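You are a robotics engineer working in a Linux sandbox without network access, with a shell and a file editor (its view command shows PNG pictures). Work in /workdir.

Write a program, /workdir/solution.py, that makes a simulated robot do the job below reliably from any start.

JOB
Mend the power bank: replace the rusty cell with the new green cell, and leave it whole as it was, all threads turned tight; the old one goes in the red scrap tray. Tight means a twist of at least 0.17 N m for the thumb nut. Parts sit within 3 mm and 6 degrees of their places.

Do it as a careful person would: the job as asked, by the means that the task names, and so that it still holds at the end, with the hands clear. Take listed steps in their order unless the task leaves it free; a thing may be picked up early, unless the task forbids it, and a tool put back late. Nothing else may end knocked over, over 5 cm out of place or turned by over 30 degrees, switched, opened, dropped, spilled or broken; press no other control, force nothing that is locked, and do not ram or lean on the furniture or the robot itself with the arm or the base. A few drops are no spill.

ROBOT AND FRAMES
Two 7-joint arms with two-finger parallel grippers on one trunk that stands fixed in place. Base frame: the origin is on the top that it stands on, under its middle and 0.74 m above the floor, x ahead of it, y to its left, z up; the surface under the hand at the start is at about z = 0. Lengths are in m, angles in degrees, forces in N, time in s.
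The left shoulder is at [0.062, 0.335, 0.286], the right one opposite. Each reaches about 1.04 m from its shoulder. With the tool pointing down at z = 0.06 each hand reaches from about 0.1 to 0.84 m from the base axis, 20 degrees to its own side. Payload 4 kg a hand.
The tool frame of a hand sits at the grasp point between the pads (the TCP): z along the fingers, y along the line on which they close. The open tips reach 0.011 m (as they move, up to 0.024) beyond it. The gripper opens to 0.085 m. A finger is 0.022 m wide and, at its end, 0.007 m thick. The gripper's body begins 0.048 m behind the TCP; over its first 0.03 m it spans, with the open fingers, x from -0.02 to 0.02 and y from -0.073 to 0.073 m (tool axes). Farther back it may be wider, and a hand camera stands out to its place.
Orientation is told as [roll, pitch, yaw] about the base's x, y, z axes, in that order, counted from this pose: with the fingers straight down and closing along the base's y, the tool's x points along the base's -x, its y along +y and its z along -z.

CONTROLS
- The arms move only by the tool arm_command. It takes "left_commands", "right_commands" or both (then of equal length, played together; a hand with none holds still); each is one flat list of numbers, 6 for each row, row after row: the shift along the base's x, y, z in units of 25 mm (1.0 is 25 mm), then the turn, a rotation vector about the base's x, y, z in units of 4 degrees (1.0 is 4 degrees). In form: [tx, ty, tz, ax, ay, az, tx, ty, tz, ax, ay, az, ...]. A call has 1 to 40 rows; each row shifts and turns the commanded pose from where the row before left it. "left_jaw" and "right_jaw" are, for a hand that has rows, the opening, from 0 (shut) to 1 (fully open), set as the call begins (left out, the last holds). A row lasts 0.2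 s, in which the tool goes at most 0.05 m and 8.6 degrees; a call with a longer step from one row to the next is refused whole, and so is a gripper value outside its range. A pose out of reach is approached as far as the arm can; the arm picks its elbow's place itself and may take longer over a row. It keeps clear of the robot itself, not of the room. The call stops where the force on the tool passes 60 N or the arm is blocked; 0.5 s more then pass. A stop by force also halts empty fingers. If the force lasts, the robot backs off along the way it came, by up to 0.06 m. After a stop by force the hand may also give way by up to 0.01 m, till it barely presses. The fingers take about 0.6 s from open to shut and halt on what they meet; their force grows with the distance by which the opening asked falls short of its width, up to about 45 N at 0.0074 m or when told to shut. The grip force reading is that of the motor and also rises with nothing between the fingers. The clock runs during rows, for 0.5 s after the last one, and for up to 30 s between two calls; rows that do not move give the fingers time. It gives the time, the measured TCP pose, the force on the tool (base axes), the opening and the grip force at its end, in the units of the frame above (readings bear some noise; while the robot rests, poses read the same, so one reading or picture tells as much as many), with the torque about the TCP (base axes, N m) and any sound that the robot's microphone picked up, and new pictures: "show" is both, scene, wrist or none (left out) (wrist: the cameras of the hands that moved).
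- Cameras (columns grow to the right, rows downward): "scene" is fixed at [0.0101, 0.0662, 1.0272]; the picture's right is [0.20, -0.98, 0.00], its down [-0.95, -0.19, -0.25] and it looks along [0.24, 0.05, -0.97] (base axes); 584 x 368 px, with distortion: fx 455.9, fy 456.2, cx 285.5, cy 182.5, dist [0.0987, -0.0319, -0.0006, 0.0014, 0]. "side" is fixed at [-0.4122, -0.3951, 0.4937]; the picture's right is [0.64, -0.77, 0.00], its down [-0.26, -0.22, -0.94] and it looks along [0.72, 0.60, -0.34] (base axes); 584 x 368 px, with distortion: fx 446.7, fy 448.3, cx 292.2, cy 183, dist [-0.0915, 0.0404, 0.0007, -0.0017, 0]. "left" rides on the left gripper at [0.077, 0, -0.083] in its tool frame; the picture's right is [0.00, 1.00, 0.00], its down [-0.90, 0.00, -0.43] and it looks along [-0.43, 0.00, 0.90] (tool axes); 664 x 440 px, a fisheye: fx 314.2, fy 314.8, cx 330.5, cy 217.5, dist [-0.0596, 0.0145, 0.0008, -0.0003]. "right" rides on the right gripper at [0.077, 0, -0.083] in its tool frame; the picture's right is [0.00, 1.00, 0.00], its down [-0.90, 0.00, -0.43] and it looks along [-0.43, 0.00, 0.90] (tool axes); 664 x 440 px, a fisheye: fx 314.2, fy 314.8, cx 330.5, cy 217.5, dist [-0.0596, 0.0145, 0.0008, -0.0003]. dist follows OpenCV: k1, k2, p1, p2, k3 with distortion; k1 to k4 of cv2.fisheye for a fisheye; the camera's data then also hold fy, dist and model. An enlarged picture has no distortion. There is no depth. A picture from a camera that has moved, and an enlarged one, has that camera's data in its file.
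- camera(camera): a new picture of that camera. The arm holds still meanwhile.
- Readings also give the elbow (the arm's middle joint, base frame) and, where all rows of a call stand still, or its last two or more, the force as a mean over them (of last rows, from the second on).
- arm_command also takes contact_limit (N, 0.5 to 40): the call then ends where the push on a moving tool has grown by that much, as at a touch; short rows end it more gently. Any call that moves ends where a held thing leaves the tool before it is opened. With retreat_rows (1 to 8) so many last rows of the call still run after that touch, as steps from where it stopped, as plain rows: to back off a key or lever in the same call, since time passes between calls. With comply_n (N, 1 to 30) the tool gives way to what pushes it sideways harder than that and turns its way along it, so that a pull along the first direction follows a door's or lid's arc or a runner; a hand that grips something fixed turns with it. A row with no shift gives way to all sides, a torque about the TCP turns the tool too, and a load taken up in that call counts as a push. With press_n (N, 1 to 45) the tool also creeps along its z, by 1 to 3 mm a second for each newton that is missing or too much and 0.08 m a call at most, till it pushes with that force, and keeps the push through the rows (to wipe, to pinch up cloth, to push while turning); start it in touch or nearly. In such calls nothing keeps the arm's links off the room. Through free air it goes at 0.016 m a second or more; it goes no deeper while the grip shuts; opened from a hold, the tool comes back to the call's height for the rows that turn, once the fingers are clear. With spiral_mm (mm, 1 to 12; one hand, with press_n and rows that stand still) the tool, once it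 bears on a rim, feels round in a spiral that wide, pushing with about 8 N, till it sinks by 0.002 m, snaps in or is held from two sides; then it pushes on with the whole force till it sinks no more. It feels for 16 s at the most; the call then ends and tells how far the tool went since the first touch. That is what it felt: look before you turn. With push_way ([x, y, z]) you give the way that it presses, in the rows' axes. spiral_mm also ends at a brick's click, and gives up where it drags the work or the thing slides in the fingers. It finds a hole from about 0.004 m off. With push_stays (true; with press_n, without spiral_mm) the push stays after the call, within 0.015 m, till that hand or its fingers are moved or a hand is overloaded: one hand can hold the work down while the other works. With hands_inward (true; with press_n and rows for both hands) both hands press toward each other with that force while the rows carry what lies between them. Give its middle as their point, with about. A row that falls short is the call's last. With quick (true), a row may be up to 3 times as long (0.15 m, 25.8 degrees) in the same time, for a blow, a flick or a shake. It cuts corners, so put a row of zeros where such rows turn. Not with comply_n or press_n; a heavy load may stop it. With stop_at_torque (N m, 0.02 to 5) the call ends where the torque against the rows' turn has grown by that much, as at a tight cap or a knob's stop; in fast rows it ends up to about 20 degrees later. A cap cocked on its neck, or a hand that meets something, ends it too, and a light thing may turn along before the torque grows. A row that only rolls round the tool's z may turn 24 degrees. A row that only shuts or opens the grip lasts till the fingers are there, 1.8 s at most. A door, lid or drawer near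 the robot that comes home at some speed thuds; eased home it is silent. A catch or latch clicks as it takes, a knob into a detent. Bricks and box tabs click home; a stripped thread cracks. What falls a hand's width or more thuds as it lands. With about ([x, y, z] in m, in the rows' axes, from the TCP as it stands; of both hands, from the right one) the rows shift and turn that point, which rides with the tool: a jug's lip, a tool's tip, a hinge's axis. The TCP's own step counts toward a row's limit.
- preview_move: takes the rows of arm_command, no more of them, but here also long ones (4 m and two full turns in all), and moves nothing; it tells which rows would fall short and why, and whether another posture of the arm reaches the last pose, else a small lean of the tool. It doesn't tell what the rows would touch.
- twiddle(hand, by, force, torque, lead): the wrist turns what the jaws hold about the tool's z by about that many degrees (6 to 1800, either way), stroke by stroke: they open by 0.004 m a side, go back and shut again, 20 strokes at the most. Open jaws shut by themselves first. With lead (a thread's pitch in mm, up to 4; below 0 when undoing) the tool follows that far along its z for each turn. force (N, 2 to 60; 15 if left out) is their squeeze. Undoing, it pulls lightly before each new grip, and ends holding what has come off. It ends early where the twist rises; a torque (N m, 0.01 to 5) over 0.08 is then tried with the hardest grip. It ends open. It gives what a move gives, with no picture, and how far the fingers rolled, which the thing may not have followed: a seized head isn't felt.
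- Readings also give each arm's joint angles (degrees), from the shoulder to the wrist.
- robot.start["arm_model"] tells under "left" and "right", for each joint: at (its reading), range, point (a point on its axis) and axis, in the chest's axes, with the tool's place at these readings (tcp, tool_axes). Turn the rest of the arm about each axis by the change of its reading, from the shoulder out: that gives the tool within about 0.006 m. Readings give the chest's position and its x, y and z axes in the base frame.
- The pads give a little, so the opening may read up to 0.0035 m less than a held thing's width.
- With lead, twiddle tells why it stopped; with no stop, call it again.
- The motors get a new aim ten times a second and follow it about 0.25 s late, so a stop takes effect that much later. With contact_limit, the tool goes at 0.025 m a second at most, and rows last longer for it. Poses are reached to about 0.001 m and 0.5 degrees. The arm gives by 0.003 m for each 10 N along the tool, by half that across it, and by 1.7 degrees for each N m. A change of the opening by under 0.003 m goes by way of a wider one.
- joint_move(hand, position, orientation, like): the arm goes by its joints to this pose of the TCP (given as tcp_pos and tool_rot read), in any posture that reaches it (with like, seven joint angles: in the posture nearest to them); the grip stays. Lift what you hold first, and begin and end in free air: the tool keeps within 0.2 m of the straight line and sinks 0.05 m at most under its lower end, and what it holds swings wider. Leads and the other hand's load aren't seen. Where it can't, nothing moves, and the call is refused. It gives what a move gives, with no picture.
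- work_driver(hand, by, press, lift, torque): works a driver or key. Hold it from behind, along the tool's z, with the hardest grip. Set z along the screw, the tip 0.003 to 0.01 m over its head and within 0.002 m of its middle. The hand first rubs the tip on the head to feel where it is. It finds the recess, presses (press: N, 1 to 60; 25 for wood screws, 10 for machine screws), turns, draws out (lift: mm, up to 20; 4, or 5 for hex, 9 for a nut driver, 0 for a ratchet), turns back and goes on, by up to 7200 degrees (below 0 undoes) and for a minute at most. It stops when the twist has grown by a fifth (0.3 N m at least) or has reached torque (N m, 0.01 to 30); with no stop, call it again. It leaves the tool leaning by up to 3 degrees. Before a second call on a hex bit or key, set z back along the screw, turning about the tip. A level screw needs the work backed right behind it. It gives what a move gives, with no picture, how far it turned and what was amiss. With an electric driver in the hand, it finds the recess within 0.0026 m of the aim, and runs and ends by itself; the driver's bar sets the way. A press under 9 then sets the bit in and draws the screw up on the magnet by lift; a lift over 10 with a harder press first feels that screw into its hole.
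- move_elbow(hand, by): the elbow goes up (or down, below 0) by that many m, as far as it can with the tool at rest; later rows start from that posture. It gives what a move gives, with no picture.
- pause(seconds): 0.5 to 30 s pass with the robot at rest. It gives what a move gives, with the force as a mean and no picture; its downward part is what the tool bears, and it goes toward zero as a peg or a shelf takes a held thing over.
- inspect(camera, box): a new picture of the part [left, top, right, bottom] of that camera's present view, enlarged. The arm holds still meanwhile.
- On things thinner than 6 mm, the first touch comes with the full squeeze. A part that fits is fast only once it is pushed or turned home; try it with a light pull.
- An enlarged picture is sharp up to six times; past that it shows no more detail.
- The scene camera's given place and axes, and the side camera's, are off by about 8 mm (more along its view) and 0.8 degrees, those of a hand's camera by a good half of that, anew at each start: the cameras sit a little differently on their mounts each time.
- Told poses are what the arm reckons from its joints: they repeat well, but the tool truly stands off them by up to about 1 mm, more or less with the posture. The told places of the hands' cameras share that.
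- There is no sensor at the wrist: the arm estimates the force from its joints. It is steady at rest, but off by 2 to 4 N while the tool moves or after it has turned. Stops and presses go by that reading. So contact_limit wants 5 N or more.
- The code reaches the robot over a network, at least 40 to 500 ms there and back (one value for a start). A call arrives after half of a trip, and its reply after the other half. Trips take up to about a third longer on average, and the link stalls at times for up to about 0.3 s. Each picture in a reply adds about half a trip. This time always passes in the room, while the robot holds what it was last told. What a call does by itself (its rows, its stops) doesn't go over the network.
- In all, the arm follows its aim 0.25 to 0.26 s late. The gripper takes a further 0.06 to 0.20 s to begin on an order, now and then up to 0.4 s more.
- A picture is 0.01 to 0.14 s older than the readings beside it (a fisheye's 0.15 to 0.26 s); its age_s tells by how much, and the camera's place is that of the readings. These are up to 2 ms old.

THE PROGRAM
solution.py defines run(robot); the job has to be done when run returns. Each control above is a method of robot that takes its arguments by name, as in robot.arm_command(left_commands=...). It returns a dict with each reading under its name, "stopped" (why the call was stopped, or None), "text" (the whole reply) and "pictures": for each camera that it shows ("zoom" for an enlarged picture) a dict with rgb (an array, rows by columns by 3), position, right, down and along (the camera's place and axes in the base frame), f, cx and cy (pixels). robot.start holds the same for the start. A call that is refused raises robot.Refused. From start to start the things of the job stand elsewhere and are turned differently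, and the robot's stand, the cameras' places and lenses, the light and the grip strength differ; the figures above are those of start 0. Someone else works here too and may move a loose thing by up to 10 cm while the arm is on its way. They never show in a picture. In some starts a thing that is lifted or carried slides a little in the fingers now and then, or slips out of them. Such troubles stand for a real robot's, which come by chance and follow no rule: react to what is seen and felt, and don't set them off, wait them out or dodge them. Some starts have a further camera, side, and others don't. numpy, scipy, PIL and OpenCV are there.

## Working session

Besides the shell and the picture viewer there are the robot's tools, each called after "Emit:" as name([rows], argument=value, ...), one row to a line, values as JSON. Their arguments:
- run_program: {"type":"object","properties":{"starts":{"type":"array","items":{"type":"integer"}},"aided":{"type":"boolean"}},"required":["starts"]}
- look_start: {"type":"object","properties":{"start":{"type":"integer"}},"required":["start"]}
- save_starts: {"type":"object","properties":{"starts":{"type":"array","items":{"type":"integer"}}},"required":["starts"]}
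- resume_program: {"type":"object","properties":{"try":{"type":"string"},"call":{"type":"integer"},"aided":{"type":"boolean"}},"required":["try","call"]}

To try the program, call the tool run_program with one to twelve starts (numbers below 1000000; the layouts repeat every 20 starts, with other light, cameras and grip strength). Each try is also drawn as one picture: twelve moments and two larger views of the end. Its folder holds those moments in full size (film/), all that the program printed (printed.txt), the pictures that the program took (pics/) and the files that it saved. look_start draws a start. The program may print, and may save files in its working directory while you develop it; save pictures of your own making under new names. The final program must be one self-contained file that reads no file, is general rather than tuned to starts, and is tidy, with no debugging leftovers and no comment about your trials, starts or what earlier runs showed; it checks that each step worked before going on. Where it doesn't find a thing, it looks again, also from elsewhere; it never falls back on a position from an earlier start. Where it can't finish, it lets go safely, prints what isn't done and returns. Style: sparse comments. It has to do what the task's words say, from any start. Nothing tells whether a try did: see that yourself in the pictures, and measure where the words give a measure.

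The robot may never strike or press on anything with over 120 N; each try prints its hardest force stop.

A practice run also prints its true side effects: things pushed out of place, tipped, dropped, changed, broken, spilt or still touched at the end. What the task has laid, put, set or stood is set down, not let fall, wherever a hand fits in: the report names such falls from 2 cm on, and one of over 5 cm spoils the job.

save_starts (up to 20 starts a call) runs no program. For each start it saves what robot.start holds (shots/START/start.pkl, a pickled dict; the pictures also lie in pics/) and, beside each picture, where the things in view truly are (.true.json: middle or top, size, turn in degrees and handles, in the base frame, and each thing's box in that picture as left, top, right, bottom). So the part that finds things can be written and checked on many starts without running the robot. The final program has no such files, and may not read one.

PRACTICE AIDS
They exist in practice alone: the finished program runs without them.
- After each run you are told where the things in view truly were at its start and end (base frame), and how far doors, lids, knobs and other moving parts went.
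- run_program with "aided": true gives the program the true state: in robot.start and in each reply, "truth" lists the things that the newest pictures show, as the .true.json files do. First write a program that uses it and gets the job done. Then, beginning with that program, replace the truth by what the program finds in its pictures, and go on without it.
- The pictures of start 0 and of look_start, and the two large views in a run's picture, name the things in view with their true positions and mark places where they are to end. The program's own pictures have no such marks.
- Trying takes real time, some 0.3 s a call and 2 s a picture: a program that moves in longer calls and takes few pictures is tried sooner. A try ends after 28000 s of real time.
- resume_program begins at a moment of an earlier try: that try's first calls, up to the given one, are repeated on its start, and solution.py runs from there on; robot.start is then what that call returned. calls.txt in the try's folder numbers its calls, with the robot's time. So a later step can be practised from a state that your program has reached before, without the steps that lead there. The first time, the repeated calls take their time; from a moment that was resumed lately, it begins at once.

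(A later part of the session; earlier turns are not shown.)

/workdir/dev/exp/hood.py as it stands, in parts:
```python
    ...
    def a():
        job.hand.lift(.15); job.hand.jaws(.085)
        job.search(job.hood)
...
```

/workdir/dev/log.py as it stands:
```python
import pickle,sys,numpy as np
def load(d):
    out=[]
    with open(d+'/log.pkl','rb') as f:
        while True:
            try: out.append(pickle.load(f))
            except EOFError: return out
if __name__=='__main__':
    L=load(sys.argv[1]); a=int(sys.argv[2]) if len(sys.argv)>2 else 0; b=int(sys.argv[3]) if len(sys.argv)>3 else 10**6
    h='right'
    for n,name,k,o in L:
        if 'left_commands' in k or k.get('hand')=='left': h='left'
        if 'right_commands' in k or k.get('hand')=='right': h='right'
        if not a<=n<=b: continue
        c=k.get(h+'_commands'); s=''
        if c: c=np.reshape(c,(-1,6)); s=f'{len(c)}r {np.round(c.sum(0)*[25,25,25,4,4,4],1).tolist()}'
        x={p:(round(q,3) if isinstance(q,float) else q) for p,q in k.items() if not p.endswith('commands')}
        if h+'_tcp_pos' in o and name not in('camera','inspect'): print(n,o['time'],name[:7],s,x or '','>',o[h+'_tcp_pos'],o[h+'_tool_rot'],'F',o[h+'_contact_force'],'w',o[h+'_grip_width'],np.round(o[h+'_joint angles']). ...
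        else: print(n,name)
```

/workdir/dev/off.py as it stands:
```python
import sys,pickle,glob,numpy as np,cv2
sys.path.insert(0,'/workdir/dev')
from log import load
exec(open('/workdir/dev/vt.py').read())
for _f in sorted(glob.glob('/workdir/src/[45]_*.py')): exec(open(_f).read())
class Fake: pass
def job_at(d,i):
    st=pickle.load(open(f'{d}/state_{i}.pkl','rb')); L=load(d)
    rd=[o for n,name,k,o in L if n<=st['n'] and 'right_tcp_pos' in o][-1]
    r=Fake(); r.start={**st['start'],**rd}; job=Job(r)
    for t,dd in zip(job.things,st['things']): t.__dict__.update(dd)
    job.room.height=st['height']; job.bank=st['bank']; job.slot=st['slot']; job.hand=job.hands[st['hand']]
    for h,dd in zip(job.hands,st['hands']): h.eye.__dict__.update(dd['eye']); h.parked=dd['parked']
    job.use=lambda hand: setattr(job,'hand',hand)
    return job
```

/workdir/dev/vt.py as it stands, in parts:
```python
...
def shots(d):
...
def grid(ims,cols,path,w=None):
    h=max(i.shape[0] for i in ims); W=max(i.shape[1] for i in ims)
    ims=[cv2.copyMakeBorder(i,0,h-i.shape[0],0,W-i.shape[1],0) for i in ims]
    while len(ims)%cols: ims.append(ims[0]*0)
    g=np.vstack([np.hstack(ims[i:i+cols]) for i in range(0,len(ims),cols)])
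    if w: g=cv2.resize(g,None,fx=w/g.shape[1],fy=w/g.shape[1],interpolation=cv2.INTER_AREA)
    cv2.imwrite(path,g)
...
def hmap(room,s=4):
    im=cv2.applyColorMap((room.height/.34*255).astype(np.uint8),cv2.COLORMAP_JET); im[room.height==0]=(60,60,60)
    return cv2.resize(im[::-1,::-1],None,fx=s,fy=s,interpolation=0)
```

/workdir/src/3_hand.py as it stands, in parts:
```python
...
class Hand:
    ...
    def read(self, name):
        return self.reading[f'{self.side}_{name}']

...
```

View /workdir/runs/025_start57/film.png

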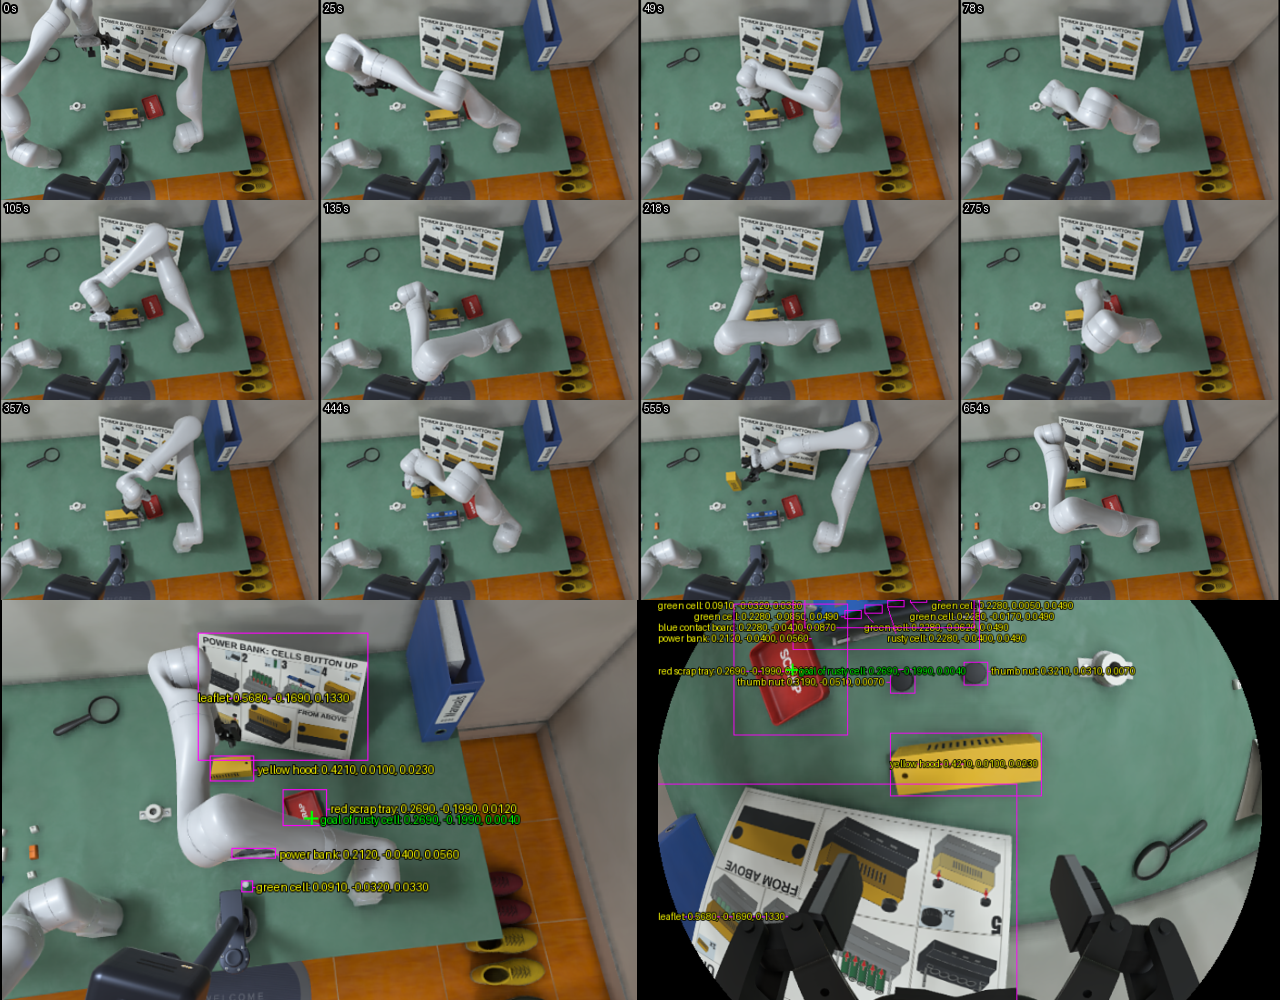

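```bash
cd /workdir && cat > dev/moved.py <<'E'
import sys; sys.path.insert(0,'/workdir/dev')
from log import load
import numpy as np
for d in sys.argv[1:]:
    last={}
    for n,name,k,o in load(d):
        for t in o.get('truth') or []:
            if 'centre' in t and not any(w in t['name'] for w in('cell','nut','hood','board','bank')):
                c=np.array(t['centre']); p=last.get(t['name'])
                if p and np.linalg.norm(c-p[1])>.0015: print(d,t['name'],'between',p[0],n,p[1],c)
                last[t['name']]=(n,c)
E
python3 dev/moved.py runs/02[1-5]_*
```

```text
runs/021_start0 white key between 0 0 [0.309 0.608 0.007] [0.189 0.609 0.007]
runs/021_start12 white key between 0 0 [0.564 0.509 0.007] [0.649 0.424 0.007]
runs/021_start12 white key between 0 1 [0.649 0.424 0.007] [0.564 0.509 0.007]
runs/021_start12 white key between 86 86 [0.564 0.509 0.007] [0.649 0.424 0.007]
runs/021_start12 white key between 86 87 [0.649 0.424 0.007] [0.564 0.509 0.007]
runs/021_start12 white key between 87 87 [0.564 0.509 0.007] [0.649 0.424 0.007]
runs/021_start12 white key between 87 88 [0.649 0.424 0.007] [0.564 0.509 0.007]
runs/021_start12 white key between 88 88 [0.564 0.509 0.007] [0.649 0.424 0.007]
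runs/021_start12 white key between 88 89 [0.649 0.424 0.007] [0.564 0.509 0.007]
runs/021_start12 white key between 89 89 [0.564 0.509 0.007] [0.649 0.424 0.007]
runs/021_start12 white key between 89 90 [0.649 0.424 0.007] [0.564 0.509 0.007]
runs/021_start12 white key between 90 90 [0.564 0.509 0.007] [0.649 0.424 0.007]
runs/021_start12 white key between 90 91 [0.649 0.424 0.007] [0.564 0.509 0.007]
runs/021_start12 white key between 91 91 [0.564 0.509 0.007] [0.649 0.424 0.007]
runs/021_start12 white key between 91 92 [0.649 0.424 0.007] [0.564 0.509 0.007]
runs/021_start12 white key between 92 92 [0.564 0.509 0.007] [0.649 0.424 0.007]
runs/021_start12 white key between 92 93 [0.649 0.424 0.007] [0.564 0.509 0.007]
runs/021_start12 white key between 93 93 [0.564 0.509 0.007] [0.649 0.424 0.007]
runs/021_start12 white key between 93 94 [0.649 0.424 0.007] [0.564 0.509 0.007]
runs/021_start12 white key between 94 94 [0.564 0.509 0.007] [0.649 0.424 0.007]
runs/021_start12 white key between 94 95 [0.649 0.424 0.007] [0.564 0.509 0.007]
runs/021_start12 white key between 95 95 [0.564 0.509 0.007] [0.649 0.424 0.007]
runs/021_start12 white key between 95 96 [0.649 0.424 0.007] [0.564 0.509 0.007]
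runs/021_start12 white key between 96 96 [0.564 0.509 0.007] [0.649 0.424 0.007]
runs/021_start12 white key between 96 147 [0.649 0.424 0.007] [0.564 0.509 0.007]
runs/021_start12 white key between 147 147 [0.564 0.509 0.007] [0.649 0.424 0.007]
runs/021_start12 white key between 147 148 [0.649 0.424 0.007] [0.564 0.509 0.007]
runs/021_start12 white key between 148 148 [0.564 0.509 0.007] [0.649 0.424 0.007]
runs/021_start12 white key between 148 149 [0.649 0.424 0.007] [0.564 0.509 0.007]
runs/021_start12 white key between 149 149 [0.564 0.509 0.007] [0.649 0.424 0.007]
runs/021_start12 white key between 149 150 [0.649 0.424 0.007] [0.564 0.509 0.007]
runs/021_start12 white key between 150 150 [0.564 0.509 0.007] [0.649 0.424 0.007]
runs/021_start12 white key between 150 151 [0.649 0.424 0.007] [0.564 0.509 0.007]
runs/021_start12 white key between 151 151 [0.564 0.509 0.007] [0.649 0.424 0.007]
runs/021_start12 white key between 151 152 [0.649 0.424 0.007] [0.564 0.509 0.007]
runs/021_start12 white key between 152 152 [0.564 0.509 0.007] [0.649 0.424 0.007]
runs/021_start12 white key between 152 153 [0.649 0.424 0.007] [0.564 0.509 0.007]
runs/021_start12 white key between 153 153 [0.564 0.509 0.007] [0.649 0.424 0.007]
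runs/021_start12 white key between 153 154 [0.649 0.424 0.007] [0.564 0.509 0.007]
runs/021_start12 white key between 154 154 [0.564 0.509 0.007] [0.649 0.424 0.007]
runs/021_start12 white key between 154 155 [0.649 0.424 0.007] [0.564 0.509 0.007]
runs/021_start12 white key between 155 155 [0.564 0.509 0.007] [0.649 0.424 0.007]
runs/021_start12 white key between 155 156 [0.649 0.424 0.007] [0.564 0.509 0.007]
runs/021_start12 white key between 156 156 [0.564 0.509 0.007] [0.649 0.424 0.007]
runs/021_start12 white key between 156 157 [0.649 0.424 0.007] [0.564 0.509 0.007]
runs/021_start12 white key between 157 157 [0.564 0.509 0.007] [0.649 0.424 0.007]
runs/021_start12 white key between 238 238 [0.649 0.424 0.007] [0.564 0.509 0.007]
runs/021_start12 white key between 238 239 [0.564 0.509 0.007] [0.649 0.424 0.007]
runs/021_start12 white key between 239 239 [0.649 0.424 0.007] [0.564 0.509 0.007]
runs/021_start12 white key between 239 240 [0.564 0.509 0.007] [0.649 0.424 0.007]
runs/021_start12 white key between 240 240 [0.649 0.424 0.007] [0.564 0.509 0.007]
runs/021_start12 white key between 240 241 [0.564 0.509 0.007] [0.649 0.424 0.007]
runs/021_start12 white key between 241 241 [0.649 0.424 0.007] [0.564 0.509 0.007]
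runs/021_start12 white key between 241 242 [0.564 0.509 0.007] [0.649 0.424 0.007]
runs/021_start12 white key between 242 242 [0.649 0.424 0.007] [0.564 0.509 0.007]
runs/021_start12 white key between 242 243 [0.564 0.509 0.007] [0.649 0.424 0.007]
runs/021_start12 white key between 243 243 [0.649 0.424 0.007] [0.564 0.509 0.007]
runs/021_start12 white key between 243 244 [0.564 0.509 0.007] [0.649 0.424 0.007]
runs/021_start12 white key between 244 244 [0.649 0.424 0.007] [0.564 0.509 0.007]
runs/021_start12 white key between 244 245 [0.564 0.509 0.007] [0.649 0.424 0.007]
runs/021_start12 white key between 245 245 [0.649 0.424 0.007] [0.564 0.509 0.007]
runs/021_start12 white key between 245 246 [0.564 0.509 0.007] [0.649 0.424 0.007]
runs/021_start12 white key between 246 325 [0.649 0.424 0.007] [0.564 0.509 0.007]
runs/021_start12 white key between 325 325 [0.564 0.509 0.007] [0.649 0.424 0.007]
runs/021_start12 white key between 325 326 [0.649 0.424 0.007] [0.564 0.509 0.007]
runs/021_start12 white key between 326 326 [0.564 0.509 0.007] [0.649 0.424 0.007]
runs/021_start12 white key between 326 327 [0.649 0.424 0.007] [0.564 0.509 0.007]
runs/021_start12 white key between 327 327 [0.564 0.509 0.007] [0.649 0.424 0.007]
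runs/021_start12 white key between 327 328 [0.649 0.424 0.007] [0.564 0.509 0.007]
runs/021_start12 white key between 328 328 [0.564 0.509 0.007] [0.649 0.424 0.007]
runs/021_start12 white key between 328 329 [0.649 0.424 0.007] [0.564 0.509 0.007]
runs/021_start12 white key between 329 329 [0.564 0.509 0.007] [0.649 0.424 0.007]
runs/021_start12 white key between 329 330 [0.649 0.424 0.007] [0.564 0.509 0.007]
runs/021_start12 white key between 330 330 [0.564 0.509 0.007] [0.649 0.424 0.007]
runs/021_start12 white key between 330 331 [0.649 0.424 0.007] [0.564 0.509 0.007]
runs/021_start12 white key between 331 331 [0.564 0.509 0.007] [0.649 0.424 0.007]
runs/021_start12 white key between 331 332 [0.649 0.424 0.007] [0.564 0.509 0.007]
runs/021_start12 white key between 332 332 [0.564 0.509 0.007] [0.649 0.424 0.007]
runs/021_start12 white key between 332 333 [0.649 0.424 0.007] [0.564 0.509 0.007]
runs/021_start12 white key between 333 333 [0.564 0.509 0.007] [0.649 0.424 0.007]
runs/021_start12 white key between 333 334 [0.649 0.424 0.007] [0.564 0.509 0.007]
runs/021_start12 white key between 334 334 [0.564 0.509 0.007] [0.649 0.424 0.007]
runs/021_start12 white key between 334 390 [0.649 0.424 0.007] [0.564 0.509 0.007]
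runs/021_start12 white key between 393 393 [0.564 0.509 0.007] [0.649 0.424 0.007]
runs/021_start12 white key between 393 394 [0.649 0.424 0.007] [0.564 0.509 0.007]
runs/021_start12 white key between 394 394 [0.564 0.509 0.007] [0.649 0.424 0.007]
runs/021_start12 white key between 394 395 [0.649 0.424 0.007] [0.564 0.509 0.007]
runs/021_start12 white key between 395 395 [0.564 0.509 0.007] [0.649 0.424 0.007]
runs/021_start12 white key between 395 396 [0.649 0.424 0.007] [0.564 0.509 0.007]
runs/021_start12 white key between 396 396 [0.564 0.509 0.007] [0.649 0.424 0.007]
runs/021_start12 white key between 396 397 [0.649 0.424 0.007] [0.564 0.509 0.007]
runs/021_start12 white key between 397 397 [0.564 0.509 0.007] [0.649 0.424 0.007]
runs/021_start12 white key between 397 398 [0.649 0.424 0.007] [0.564 0.509 0.007]
runs/021_start12 white key between 398 398 [0.564 0.509 0.007] [0.649 0.424 0.007]
runs/021_start12 white key between 398 399 [0.649 0.424 0.007] [0.564 0.509 0.007]
runs/021_start12 white key between 399 399 [0.564 0.509 0.007] [0.649 0.424 0.007]
runs/021_start15 white key between 173 187 [0.309 0.508 0.007] [0.189 0.509 0.007]
runs/021_start15 white key between 187 187 [0.189 0.509 0.007] [0.309 0.508 0.007]
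runs/021_start15 white key between 187 188 [0.309 0.508 0.007] [0.189 0.509 0.007]
runs/021_start15 white key between 188 188 [0.189 0.509 0.007] [0.309 0.508 0.007]
runs/021_start15 white key between 188 189 [0.309 0.508 0.007] [0.189 0.509 0.007]
runs/021_start15 white key between 189 189 [0.189 0.509 0.007] [0.309 0.508 0.007]
runs/021_start15 white key between 189 190 [0.309 0.508 0.007] [0.189 0.509 0.007]
runs/021_start15 white key between 190 190 [0.189 0.509 0.007] [0.309 0.508 0.007]
runs/021_start15 white key between 190 191 [0.309 0.508 0.007] [0.189 0.509 0.007]
runs/021_start15 white key between 191 191 [0.189 0.509 0.007] [0.309 0.508 0.007]
runs/021_start15 white key between 191 192 [0.309 0.508 0.007] [0.189 0.509 0.007]
runs/021_start15 white key between 192 192 [0.189 0.509 0.007] [0.309 0.508 0.007]
runs/021_start15 white key between 192 193 [0.309 0.508 0.007] [0.189 0.509 0.007]
runs/021_start15 white key between 193 193 [0.189 0.509 0.007] [0.309 0.508 0.007]
runs/021_start15 white key between 193 194 [0.309 0.508 0.007] [0.189 0.509 0.007]
runs/021_start15 white key between 194 194 [0.189 0.509 0.007] [0.309 0.508 0.007]
runs/021_start15 white key between 194 195 [0.309 0.508 0.007] [0.189 0.509 0.007]
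runs/021_start15 white key between 195 195 [0.189 0.509 0.007] [0.309 0.508 0.007]
runs/021_start15 white key between 195 196 [0.309 0.508 0.007] [0.189 0.509 0.007]
runs/021_start15 white key between 196 196 [0.189 0.509 0.007] [0.309 0.508 0.007]
runs/021_start15 white key between 196 267 [0.309 0.508 0.007] [0.189 0.509 0.007]
runs/021_start15 white key between 267 267 [0.189 0.509 0.007] [0.309 0.508 0.007]
runs/021_start15 white key between 267 268 [0.309 0.508 0.007] [0.189 0.509 0.007]
runs/021_start15 white key between 268 268 [0.189 0.509 0.007] [0.309 0.508 0.007]
runs/021_start15 white key between 268 269 [0.309 0.508 0.007] [0.189 0.509 0.007]
runs/021_start15 white key between 269 269 [0.189 0.509 0.007] [0.309 0.508 0.007]
runs/021_start15 white key between 269 270 [0.309 0.508 0.007] [0.189 0.509 0.007]
runs/021_start15 white key between 270 270 [0.189 0.509 0.007] [0.309 0.508 0.007]
runs/021_start15 white key between 270 271 [0.309 0.508 0.007] [0.189 0.509 0.007]
runs/021_start15 white key between 271 271 [0.189 0.509 0.007] [0.309 0.508 0.007]
runs/021_start15 white key between 271 272 [0.309 0.508 0.007] [0.189 0.509 0.007]
runs/021_start15 white key between 272 272 [0.189 0.509 0.007] [0.309 0.508 0.007]
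runs/021_start15 white key between 272 273 [0.309 0.508 0.007] [0.189 0.509 0.007]
runs/021_start15 white key between 273 273 [0.189 0.509 0.007] [0.309 0.508 0.007]
runs/021_start15 white key between 273 274 [0.309 0.508 0.007] [0.189 0.509 0.007]
runs/021_start15 white key between 274 274 [0.189 0.509 0.007] [0.309 0.508 0.007]
runs/021_start15 white key between 274 275 [0.309 0.508 0.007] [0.189 0.509 0.007]
runs/021_start15 white key between 275 275 [0.189 0.509 0.007] [0.309 0.508 0.007]
runs/021_start15 white key between 275 276 [0.309 0.508 0.007] [0.189 0.509 0.007]
runs/021_start15 white key between 276 276 [0.189 0.509 0.007] [0.309 0.508 0.007]
runs/021_start15 white key between 276 277 [0.309 0.508 0.007] [0.189 0.509 0.007]
runs/021_start15 white key between 277 277 [0.189 0.509 0.007] [0.309 0.508 0.007]
runs/021_start17 white key between 188 188 [0.189 0.509 0.007] [0.309 0.508 0.007]
runs/021_start17 white key between 188 189 [0.309 0.508 0.007] [0.189 0.509 0.007]
runs/021_start17 white key between 189 189 [0.189 0.509 0.007] [0.309 0.508 0.007]
runs/021_start17 white key between 189 190 [0.309 0.508 0.007] [0.189 0.509 0.007]
runs/021_start17 white key between 190 190 [0.189 0.509 0.007] [0.309 0.508 0.007]
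runs/021_start17 white key between 190 191 [0.309 0.508 0.007] [0.189 0.509 0.007]
runs/021_start17 white key between 191 191 [0.189 0.509 0.007] [0.309 0.508 0.007]
runs/021_start17 white key between 191 192 [0.309 0.508 0.007] [0.189 0.509 0.007]
runs/021_start17 white key between 192 192 [0.189 0.509 0.007] [0.309 0.508 0.007]
runs/021_start17 white key between 192 193 [0.309 0.508 0.007] [0.189 0.509 0.007]
runs/021_start17 white key between 193 193 [0.189 0.509 0.007] [0.309 0.508 0.007]
runs/021_start17 white key between 193 194 [0.309 0.508 0.007] [0.189 0.509 0.007]
runs/021_start17 white key between 194 194 [0.189 0.509 0.007] [0.309 0.508 0.007]
runs/021_start17 white key between 194 195 [0.309 0.508 0.007] [0.189 0.509 0.007]
runs/021_start17 white key between 195 195 [0.189 0.509 0.007] [0.309 0.508 0.007]
runs/021_start17 white key between 195 196 [0.309 0.508 0.007] [0.189 0.509 0.007]
runs/021_start17 white key between 196 196 [0.189 0.509 0.007] [0.309 0.508 0.007]
runs/021_start17 white key between 196 197 [0.309 0.508 0.007] [0.189 0.509 0.007]
runs/021_start17 white key between 197 197 [0.189 0.509 0.007] [0.309 0.508 0.007]
runs/021_start17 white key between 197 270 [0.309 0.508 0.007] [0.189 0.509 0.007]
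runs/021_start17 white key between 270 270 [0.189 0.509 0.007] [0.309 0.508 0.007]
runs/021_start17 white key between 270 271 [0.309 0.508 0.007] [0.189 0.509 0.007]
runs/021_start17 white key between 271 271 [0.189 0.509 0.007] [0.309 0.508 0.007]
runs/021_start17 white key between 271 272 [0.309 0.508 0.007] [0.189 0.509 0.007]
runs/021_start17 white key between 272 272 [0.189 0.509 0.007] [0.309 0.508 0.007]
runs/021_start17 white key between 272 273 [0.309 0.508 0.007] [0.189 0.509 0.007]
runs/021_start17 white key between 273 273 [0.189 0.509 0.007] [0.309 0.508 0.007]
runs/021_start17 white key between 273 274 [0.309 0.508 0.007] [0.189 0.509 0.007]
runs/021_start17 white key between 274 274 [0.189 0.509 0.007] [0.309 0.508 0.007]
runs/021_start17 white key between 274 275 [0.309 0.508 0.007] [0.189 0.509 0.007]
runs/021_start17 white key between 275 275 [0.189 0.509 0.007] [0.309 0.508 0.007]
runs/021_start17 white key between 275 276 [0.309 0.508 0.007] [0.189 0.509 0.007]
runs/021_start17 white key between 276 276 [0.189 0.509 0.007] [0.309 0.508 0.007]
runs/021_start17 white key between 276 277 [0.309 0.508 0.007] [0.189 0.509 0.007]
runs/021_start17 white key between 277 277 [0.189 0.509 0.007] [0.309 0.508 0.007]
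runs/021_start17 white key between 277 278 [0.309 0.508 0.007] [0.189 0.509 0.007]
runs/021_start17 white key between 278 278 [0.189 0.509 0.007] [0.309 0.508 0.007]
runs/021_start17 white key between 278 279 [0.309 0.508 0.007] [0.189 0.509 0.007]
runs/021_start17 white key between 279 279 [0.189 0.509 0.007] [0.309 0.508 0.007]
runs/021_start17 white key between 279 280 [0.309 0.508 0.007] [0.189 0.509 0.007]
runs/021_start17 white key between 280 280 [0.189 0.509 0.007] [0.309 0.508 0.007]
runs/021_start17 white key between 280 281 [0.309 0.508 0.007] [0.189 0.509 0.007]
runs/021_start17 white key between 281 281 [0.189 0.509 0.007] [0.309 0.508 0.007]
runs/021_start17 white key between 281 282 [0.309 0.508 0.007] [0.189 0.509 0.007]
< truncated lines 183-1507 >
...09 0.007]
runs/024_start55 white key between 357 357 [0.189 0.509 0.007] [0.309 0.508 0.007]
runs/024_start55 white key between 357 358 [0.309 0.508 0.007] [0.189 0.509 0.007]
runs/024_start55 white key between 358 358 [0.189 0.509 0.007] [0.309 0.508 0.007]
runs/024_start55 white key between 358 359 [0.309 0.508 0.007] [0.189 0.509 0.007]
runs/024_start55 white key between 359 359 [0.189 0.509 0.007] [0.309 0.508 0.007]
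runs/024_start55 white key between 359 360 [0.309 0.508 0.007] [0.189 0.509 0.007]
runs/024_start55 white key between 360 360 [0.189 0.509 0.007] [0.309 0.508 0.007]
runs/024_start55 white key between 360 361 [0.309 0.508 0.007] [0.189 0.509 0.007]
runs/024_start55 white key between 361 361 [0.189 0.509 0.007] [0.309 0.508 0.007]
runs/024_start55 white key between 361 362 [0.309 0.508 0.007] [0.189 0.509 0.007]
runs/024_start55 white key between 362 362 [0.189 0.509 0.007] [0.309 0.508 0.007]
runs/024_start55 white key between 362 363 [0.309 0.508 0.007] [0.189 0.509 0.007]
runs/024_start55 white key between 363 363 [0.189 0.509 0.007] [0.309 0.508 0.007]
runs/024_start55 white key between 363 364 [0.309 0.508 0.007] [0.189 0.509 0.007]
runs/024_start55 white key between 364 364 [0.189 0.509 0.007] [0.309 0.508 0.007]
runs/024_start55 white key between 364 365 [0.309 0.508 0.007] [0.189 0.509 0.007]
runs/024_start55 white key between 365 365 [0.189 0.509 0.007] [0.309 0.508 0.007]
runs/024_start55 white key between 365 366 [0.309 0.508 0.007] [0.189 0.509 0.007]
runs/024_start55 white key between 366 366 [0.189 0.509 0.007] [0.309 0.508 0.007]
runs/024_start57 white key between 215 215 [0.309 0.508 0.007] [0.189 0.509 0.007]
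runs/024_start57 white key between 215 216 [0.189 0.509 0.007] [0.309 0.508 0.007]
runs/024_start57 white key between 216 216 [0.309 0.508 0.007] [0.189 0.509 0.007]
runs/024_start57 white key between 216 217 [0.189 0.509 0.007] [0.309 0.508 0.007]
runs/024_start57 white key between 217 217 [0.309 0.508 0.007] [0.189 0.509 0.007]
runs/024_start57 white key between 217 218 [0.189 0.509 0.007] [0.309 0.508 0.007]
runs/024_start57 white key between 218 218 [0.309 0.508 0.007] [0.189 0.509 0.007]
runs/024_start57 white key between 218 219 [0.189 0.509 0.007] [0.309 0.508 0.007]
runs/024_start57 white key between 219 219 [0.309 0.508 0.007] [0.189 0.509 0.007]
runs/024_start57 white key between 219 220 [0.189 0.509 0.007] [0.309 0.508 0.007]
runs/024_start57 white key between 220 220 [0.309 0.508 0.007] [0.189 0.509 0.007]
runs/024_start57 white key between 220 221 [0.189 0.509 0.007] [0.309 0.508 0.007]
runs/024_start57 white key between 221 221 [0.309 0.508 0.007] [0.189 0.509 0.007]
runs/024_start57 white key between 221 222 [0.189 0.509 0.007] [0.309 0.508 0.007]
runs/024_start57 white key between 222 222 [0.309 0.508 0.007] [0.189 0.509 0.007]
runs/024_start57 white key between 222 223 [0.189 0.509 0.007] [0.309 0.508 0.007]
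runs/024_start57 white key between 223 223 [0.309 0.508 0.007] [0.189 0.509 0.007]
runs/024_start58 white key between 176 176 [0.309 0.508 0.007] [0.189 0.509 0.007]
runs/024_start58 white key between 176 177 [0.189 0.509 0.007] [0.309 0.508 0.007]
runs/024_start58 white key between 177 177 [0.309 0.508 0.007] [0.189 0.509 0.007]
runs/024_start58 white key between 177 178 [0.189 0.509 0.007] [0.309 0.508 0.007]
runs/024_start58 white key between 178 178 [0.309 0.508 0.007] [0.189 0.509 0.007]
runs/024_start58 white key between 178 179 [0.189 0.509 0.007] [0.309 0.508 0.007]
runs/024_start58 white key between 179 179 [0.309 0.508 0.007] [0.189 0.509 0.007]
runs/024_start58 white key between 179 180 [0.189 0.509 0.007] [0.309 0.508 0.007]
runs/024_start58 white key between 180 180 [0.309 0.508 0.007] [0.189 0.509 0.007]
runs/024_start58 white key between 180 181 [0.189 0.509 0.007] [0.309 0.508 0.007]
runs/024_start58 white key between 181 181 [0.309 0.508 0.007] [0.189 0.509 0.007]
runs/024_start58 white key between 181 182 [0.189 0.509 0.007] [0.309 0.508 0.007]
runs/024_start58 white key between 182 182 [0.309 0.508 0.007] [0.189 0.509 0.007]
runs/024_start58 white key between 182 183 [0.189 0.509 0.007] [0.309 0.508 0.007]
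runs/024_start58 white key between 183 183 [0.309 0.508 0.007] [0.189 0.509 0.007]
runs/024_start58 white key between 183 184 [0.189 0.509 0.007] [0.309 0.508 0.007]
runs/024_start58 white key between 184 184 [0.309 0.508 0.007] [0.189 0.509 0.007]
runs/024_start58 white key between 184 185 [0.189 0.509 0.007] [0.309 0.508 0.007]
runs/024_start58 white key between 185 185 [0.309 0.508 0.007] [0.189 0.509 0.007]
runs/024_start58 white key between 185 186 [0.189 0.509 0.007] [0.309 0.508 0.007]
runs/024_start58 white key between 186 186 [0.309 0.508 0.007] [0.189 0.509 0.007]
runs/024_start58 white key between 197 197 [0.189 0.509 0.007] [0.309 0.508 0.007]
runs/024_start58 white key between 197 198 [0.309 0.508 0.007] [0.189 0.509 0.007]
runs/024_start58 white key between 198 198 [0.189 0.509 0.007] [0.309 0.508 0.007]
runs/024_start58 white key between 198 199 [0.309 0.508 0.007] [0.189 0.509 0.007]
runs/024_start58 white key between 199 199 [0.189 0.509 0.007] [0.309 0.508 0.007]
runs/024_start58 white key between 199 200 [0.309 0.508 0.007] [0.189 0.509 0.007]
runs/024_start58 white key between 200 200 [0.189 0.509 0.007] [0.309 0.508 0.007]
runs/024_start58 white key between 200 201 [0.309 0.508 0.007] [0.189 0.509 0.007]
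runs/024_start58 white key between 201 201 [0.189 0.509 0.007] [0.309 0.508 0.007]
runs/024_start58 white key between 201 202 [0.309 0.508 0.007] [0.189 0.509 0.007]
runs/024_start58 white key between 202 202 [0.189 0.509 0.007] [0.309 0.508 0.007]
runs/024_start58 white key between 202 203 [0.309 0.508 0.007] [0.189 0.509 0.007]
runs/024_start58 white key between 203 203 [0.189 0.509 0.007] [0.309 0.508 0.007]
runs/024_start58 white key between 203 204 [0.309 0.508 0.007] [0.189 0.509 0.007]
runs/024_start58 white key between 204 204 [0.189 0.509 0.007] [0.309 0.508 0.007]
runs/024_start58 white key between 204 205 [0.309 0.508 0.007] [0.189 0.509 0.007]
runs/024_start58 white key between 205 205 [0.189 0.509 0.007] [0.309 0.508 0.007]
runs/024_start58 white key between 205 206 [0.309 0.508 0.007] [0.189 0.509 0.007]
runs/024_start58 white key between 206 206 [0.189 0.509 0.007] [0.309 0.508 0.007]
runs/024_start58 white key between 244 244 [0.309 0.508 0.007] [0.189 0.509 0.007]
runs/024_start58 white key between 244 245 [0.189 0.509 0.007] [0.309 0.508 0.007]
runs/024_start58 white key between 245 245 [0.309 0.508 0.007] [0.189 0.509 0.007]
runs/024_start58 white key between 245 246 [0.189 0.509 0.007] [0.309 0.508 0.007]
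runs/024_start58 white key between 246 246 [0.309 0.508 0.007] [0.189 0.509 0.007]
runs/024_start58 white key between 246 247 [0.189 0.509 0.007] [0.309 0.508 0.007]
runs/024_start58 white key between 247 247 [0.309 0.508 0.007] [0.189 0.509 0.007]
runs/024_start58 white key between 247 248 [0.189 0.509 0.007] [0.309 0.508 0.007]
runs/024_start58 white key between 248 248 [0.309 0.508 0.007] [0.189 0.509 0.007]
runs/024_start58 white key between 248 249 [0.189 0.509 0.007] [0.309 0.508 0.007]
runs/024_start58 white key between 249 249 [0.309 0.508 0.007] [0.189 0.509 0.007]
runs/024_start58 white key between 249 250 [0.189 0.509 0.007] [0.309 0.508 0.007]
runs/024_start58 white key between 250 250 [0.309 0.508 0.007] [0.189 0.509 0.007]
runs/024_start58 white key between 250 251 [0.189 0.509 0.007] [0.309 0.508 0.007]
runs/024_start58 white key between 251 251 [0.309 0.508 0.007] [0.189 0.509 0.007]
runs/024_start58 white key between 251 252 [0.189 0.509 0.007] [0.309 0.508 0.007]
runs/024_start58 white key between 252 252 [0.309 0.508 0.007] [0.189 0.509 0.007]
runs/024_start58 white key between 252 253 [0.189 0.509 0.007] [0.309 0.508 0.007]
runs/024_start58 white key between 253 253 [0.309 0.508 0.007] [0.189 0.509 0.007]
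runs/024_start58 white key between 253 254 [0.189 0.509 0.007] [0.309 0.508 0.007]
runs/024_start58 white key between 254 254 [0.309 0.508 0.007] [0.189 0.509 0.007]
runs/024_start58 white key between 254 255 [0.189 0.509 0.007] [0.309 0.508 0.007]
runs/024_start58 white key between 255 255 [0.309 0.508 0.007] [0.189 0.509 0.007]
runs/024_start58 white key between 274 274 [0.189 0.509 0.007] [0.309 0.508 0.007]
runs/024_start58 white key between 274 275 [0.309 0.508 0.007] [0.189 0.509 0.007]
runs/024_start58 white key between 275 275 [0.189 0.509 0.007] [0.309 0.508 0.007]
runs/024_start58 white key between 275 276 [0.309 0.508 0.007] [0.189 0.509 0.007]
runs/024_start58 white key between 276 276 [0.189 0.509 0.007] [0.309 0.508 0.007]
runs/024_start58 white key between 276 277 [0.309 0.508 0.007] [0.189 0.509 0.007]
runs/024_start58 white key between 277 277 [0.189 0.509 0.007] [0.309 0.508 0.007]
runs/024_start58 white key between 277 278 [0.309 0.508 0.007] [0.189 0.509 0.007]
runs/024_start58 white key between 278 278 [0.189 0.509 0.007] [0.309 0.508 0.007]
runs/024_start58 white key between 278 279 [0.309 0.508 0.007] [0.189 0.509 0.007]
runs/024_start58 white key between 279 279 [0.189 0.509 0.007] [0.309 0.508 0.007]
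runs/024_start58 white key between 279 280 [0.309 0.508 0.007] [0.189 0.509 0.007]
runs/024_start58 white key between 280 280 [0.189 0.509 0.007] [0.309 0.508 0.007]
runs/024_start58 white key between 280 281 [0.309 0.508 0.007] [0.189 0.509 0.007]
runs/024_start58 white key between 281 281 [0.189 0.509 0.007] [0.309 0.508 0.007]
runs/024_start58 white key between 281 282 [0.309 0.508 0.007] [0.189 0.509 0.007]
runs/024_start58 white key between 282 282 [0.189 0.509 0.007] [0.309 0.508 0.007]
runs/024_start58 white key between 282 283 [0.309 0.508 0.007] [0.189 0.509 0.007]
runs/024_start58 white key between 283 283 [0.189 0.509 0.007] [0.309 0.508 0.007]
runs/024_start58 white key between 283 284 [0.309 0.508 0.007] [0.189 0.509 0.007]
runs/024_start58 white key between 284 284 [0.189 0.509 0.007] [0.309 0.508 0.007]
runs/024_start58 white key between 284 285 [0.309 0.508 0.007] [0.189 0.509 0.007]
runs/024_start58 white key between 285 285 [0.189 0.509 0.007] [0.309 0.508 0.007]
runs/024_start58 white key between 285 286 [0.309 0.508 0.007] [0.189 0.509 0.007]
runs/024_start58 white key between 286 286 [0.189 0.509 0.007] [0.309 0.508 0.007]
runs/024_start58 white key between 307 307 [0.309 0.508 0.007] [0.189 0.509 0.007]
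runs/024_start58 white key between 307 308 [0.189 0.509 0.007] [0.309 0.508 0.007]
runs/024_start58 white key between 308 308 [0.309 0.508 0.007] [0.189 0.509 0.007]
runs/024_start58 white key between 308 309 [0.189 0.509 0.007] [0.309 0.508 0.007]
runs/024_start58 white key between 309 309 [0.309 0.508 0.007] [0.189 0.509 0.007]
runs/024_start58 white key between 309 310 [0.189 0.509 0.007] [0.309 0.508 0.007]
runs/024_start58 white key between 310 310 [0.309 0.508 0.007] [0.189 0.509 0.007]
runs/024_start58 white key between 310 311 [0.189 0.509 0.007] [0.309 0.508 0.007]
runs/024_start58 white key between 311 311 [0.309 0.508 0.007] [0.189 0.509 0.007]
runs/024_start58 white key between 311 312 [0.189 0.509 0.007] [0.309 0.508 0.007]
runs/024_start58 white key between 312 312 [0.309 0.508 0.007] [0.189 0.509 0.007]
runs/024_start58 white key between 312 313 [0.189 0.509 0.007] [0.309 0.508 0.007]
runs/024_start58 white key between 313 313 [0.309 0.508 0.007] [0.189 0.509 0.007]
runs/024_start58 white key between 313 314 [0.189 0.509 0.007] [0.309 0.508 0.007]
runs/024_start58 white key between 314 314 [0.309 0.508 0.007] [0.189 0.509 0.007]
runs/024_start58 white key between 314 315 [0.189 0.509 0.007] [0.309 0.508 0.007]
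runs/024_start58 white key between 315 315 [0.309 0.508 0.007] [0.189 0.509 0.007]
runs/024_start58 white key between 315 316 [0.189 0.509 0.007] [0.309 0.508 0.007]
runs/024_start58 white key between 316 316 [0.309 0.508 0.007] [0.189 0.509 0.007]
runs/024_start58 white key between 316 317 [0.189 0.509 0.007] [0.309 0.508 0.007]
runs/024_start58 white key between 317 317 [0.309 0.508 0.007] [0.189 0.509 0.007]
runs/024_start58 white key between 317 318 [0.189 0.509 0.007] [0.309 0.508 0.007]
runs/024_start58 white key between 318 318 [0.309 0.508 0.007] [0.189 0.509 0.007]
runs/024_start58 white key between 318 319 [0.189 0.509 0.007] [0.309 0.508 0.007]
runs/024_start58 white key between 319 319 [0.309 0.508 0.007] [0.189 0.509 0.007]
runs/024_start58 white key between 319 320 [0.189 0.509 0.007] [0.309 0.508 0.007]
runs/024_start58 white key between 320 320 [0.309 0.508 0.007] [0.189 0.509 0.007]
runs/024_start58 white key between 320 321 [0.189 0.509 0.007] [0.309 0.508 0.007]
runs/024_start58 white key between 321 321 [0.309 0.508 0.007] [0.189 0.509 0.007]
runs/024_start58 white key between 321 322 [0.189 0.509 0.007] [0.309 0.508 0.007]
runs/024_start58 white key between 322 322 [0.309 0.508 0.007] [0.189 0.509 0.007]
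runs/024_start58 white key between 322 323 [0.189 0.509 0.007] [0.309 0.508 0.007]
runs/024_start58 white key between 323 323 [0.309 0.508 0.007] [0.189 0.509 0.007]
runs/024_start58 white key between 323 324 [0.189 0.509 0.007] [0.309 0.508 0.007]
runs/024_start58 white key between 330 330 [0.309 0.508 0.007] [0.189 0.509 0.007]
runs/024_start58 white key between 330 331 [0.189 0.509 0.007] [0.309 0.508 0.007]
runs/024_start58 white key between 331 331 [0.309 0.508 0.007] [0.189 0.509 0.007]
runs/024_start58 white key between 331 332 [0.189 0.509 0.007] [0.309 0.508 0.007]
runs/024_start58 white key between 332 332 [0.309 0.508 0.007] [0.189 0.509 0.007]
runs/024_start58 white key between 332 333 [0.189 0.509 0.007] [0.309 0.508 0.007]
runs/024_start58 white key between 333 333 [0.309 0.508 0.007] [0.189 0.509 0.007]
runs/024_start58 white key between 333 334 [0.189 0.509 0.007] [0.309 0.508 0.007]
runs/024_start58 white key between 334 334 [0.309 0.508 0.007] [0.189 0.509 0.007]
runs/024_start58 white key between 334 335 [0.189 0.509 0.007] [0.309 0.508 0.007]
runs/024_start58 white key between 335 335 [0.309 0.508 0.007] [0.189 0.509 0.007]
runs/024_start58 white key between 335 336 [0.189 0.509 0.007] [0.309 0.508 0.007]
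runs/024_start58 white key between 336 336 [0.309 0.508 0.007] [0.189 0.509 0.007]
runs/024_start58 white key between 336 337 [0.189 0.509 0.007] [0.309 0.508 0.007]
runs/024_start58 white key between 337 337 [0.309 0.508 0.007] [0.189 0.509 0.007]
runs/024_start58 white key between 337 429 [0.189 0.509 0.007] [0.309 0.508 0.007]
runs/024_start58 white key between 429 429 [0.309 0.508 0.007] [0.189 0.509 0.007]
runs/024_start58 white key between 429 430 [0.189 0.509 0.007] [0.309 0.508 0.007]
runs/024_start58 white key between 430 430 [0.309 0.508 0.007] [0.189 0.509 0.007]
runs/024_start58 white key between 430 431 [0.189 0.509 0.007] [0.309 0.508 0.007]
runs/024_start58 white key between 431 431 [0.309 0.508 0.007] [0.189 0.509 0.007]
runs/024_start58 white key between 431 432 [0.189 0.509 0.007] [0.309 0.508 0.007]
```

```bash
cd /workdir && sed -i "s/'board','bank')/'board','bank','key')/" dev/moved.py && python3 dev/moved.py runs/02[1-5]_* > /tmp/m.txt; wc -l /tmp/m.txt; awk '{k=$1" "$2" "$3; if(c[k]++<2) print}' /tmp/m.txt | head -24
```

```text
1 /tmp/m.txt
runs/024_start52 leaflet between 390 391 [ 0.427 -0.016  0.133] [ 0.415 -0.012  0.133]
```

```bash
cd /workdir && grep -n "^\[3[6-9][0-9]\|^\[40[0-5]" runs/024_start52/out.txt | cut -c1-150 | head -30; python3 dev/log.py runs/024_start52 384 393 | cut -c1-200; cat > /tmp/t.py <<'E'
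exec(open('dev/off.py').read())
S=shots('runs/024_start52')
print([n for n in S if 370<n<400])
job=job_at('runs/024_start52',9); print(job.hand.length,job.hand.forearm,job.hand.upper_arm)
ks=[n for n in S if 380<n<=393][-3:]
h=cv2.resize(hmap(job.room),None,fx=1.1,fy=1.1)
grid([S[n][0]['rgb'][...,::-1].copy() for n in ks]+[h],2,'/tmp/a.png',1100)
E
python3 /tmp/t.py
```

```text
103:[360 714s]    grip hood left turn 210 lean 0
104:[365 725s]    locate hood True [ 292.7 -323.9   23.3] 30.2 tilt 0.0 [0.99 1.  ] err [-0.3  0.1  0.3] yaw 0.2 Ttilt 0
105:[368 730s]      align 3 [-0.2 -0.  -0.5  0.1 -0.1 -0.2]
106:[369 732s]      touch False [-0.1  0.1  0.6] z 45.9 F [1.6, 1.0, -2.2]
107:[371 736s]      touch False [ 0.2 -0.2 -0.8] z 75.4 F [0.9, 0.6, -1.2]
108:[372 738s] arm_command: stopped in row 7 (left hand): the held thing left the tool; the commanded pose is now the measured one 
110:[372 738s] !! TROUBLE; recover
111:[380 753s]    search hood [ 292.1 -318.8   23.1] 30 tilt 0 err [0.1 0.2 0.1] yaw -0.1 Ttilt 0
112:[380 753s] == 9 put back the hood
113:[381 753s]    grip hood left turn 210 lean 0
114:[386 764s]    locate hood True [ 292. -319.   23.] 29.9 tilt 0.0 [0.99 1.  ] err [-0.  0. -0.] yaw -0.1 Ttilt 0
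115:[387 766s]      align 1 [ 0.1 -0.   0.3  0.   0.1  0.1]
116:[388 768s]      touch False [ 0.4  0.1 -0.1] z 44.9 F [-1.5, 0.2, 1.2]
117:[390 773s]      touch False [-0.4  0.  -0.7] z 74.6 F [-0.8, 0.0, -2.1]
118:[394 784s]    hold hood [ 0.6  0.  22.1] d [ 0.3  0.   0.1  0.  -0.2 -0.1] [0.93] w 0.0441 err [-0.2 -0.3  0.1] yaw 0.6 Ttilt 0
119:[396 790s]      touch False [-0.3 -0.2  0.9] z 115.3 F [-0.1, 2.0, 0.1]
120:[398 792s]      align 2 [-0.2  0.1 -0.4  0.  -0.2  0.1]
121:[399 794s]      touch False [ 0.  -0.4  0.6] z 103.6 F [-0.2, -0.4, 0.8]
122:[400 794s]    hold hood [ 0.6  0.3 21.9] d [-0.   0.2 -0.2  0.   0.2  0. ] [0.9] w 0.0441 err [ 0.1 -0.2 -0.3] yaw 0.6 Ttilt 0
123:[401 796s]      touch True [-0.2  0.4  4.9] z 97.1 F [0.6, -0.4, -0.8]
124:[401 796s]    let go hood [204.4  93.9  75.2] 46 gap -0.1
384 camera
385 763.9 arm_com 3r [-21.9, -11.9, -1.0, 0.3, -0.2, -0.2]  > [0.292, -0.3186, 0.106] [0.1, -0.2, 29.7] F [-0.6, 2.3, 0.4] w 0.0623 [67, 65, -12, 35, 11, 81, 76] 
386 camera
387 765.8 arm_com 4r [-0.0, -0.4, -23.8, -0.2, 0.1, 0.2]  > [0.2921, -0.319, 0.0825] [0.1, 0.1, 30.0] F [0.8, 1.1, 0.1] w 0.0623 [67, 66, -12, 37, 11, 78, 76] 
388 768.4 arm_com 10r [-0.1, 0.0, -37.5, -0.0, -0.1, -0.1] {'contact_limit': 9} > [0.2924, -0.3189, 0.0449] [0.1, 0.1, 30.0] F [-1.5, 0.2, 1.2] w 0.0623 [67, 68, -12, 39, 12, 74, 75] 
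389 770.4 arm_com 2r [0.0, 0.0, 0.0, 0.0, 0.0, 0.0] {'left_jaw': 0.0} > [0.2923, -0.3188, 0.045] [0.1, 0.0, 30.0] F [-1.1, 0.4, 1.4] w 0.0441 [67, 68, -12, 39, 12, 74, 75] 
390 772.9 arm_com 9r [0.0, 0.0, 30.3, 0.0, 0.0, 0.0] {'contact_limit': 20} > [0.2919, -0.3188, 0.0746] [0.0, 0.0, 30.0] F [-0.8, 0.0, -2.1] w 0.0441 [67, 66, -12, 38, 12, 77, 76] 
391 776.9 arm_com 15r [-31.4, 89.7, 290.4, 0.0, 0.0, 0.0]  > [0.2611, -0.2289, 0.3648] [0.1, 0.0, 30.0] F [-0.5, -1.3, -1.0] w 0.0441 [66, 45, -14, 30, 10, 106, 76] 
392 781.7 arm_com 20r [-56.4, 323.0, 0.2, 0.0, 0.0, 15.6]  > [0.2048, 0.094, 0.365] [0.0, -0.2, 45.5] F [0.1, -1.8, -2.0] w 0.0441 [46, -5, -11, 100, -1, 84, 77] 
393 784.4 arm_com 10r [-0.1, 0.1, -195.7, -0.1, 0.2, 0.1]  > [0.2043, 0.0942, 0.1692] [0.0, 0.1, 45.6] F [1.1, -0.8, -0.2] w 0.0441 [46, 8, -13, 128, 2, 44, 73] 
[376, 378, 380, 384, 386, 394]
0.30950001615508843 0.31446367039771067 0.4208123928783467
```

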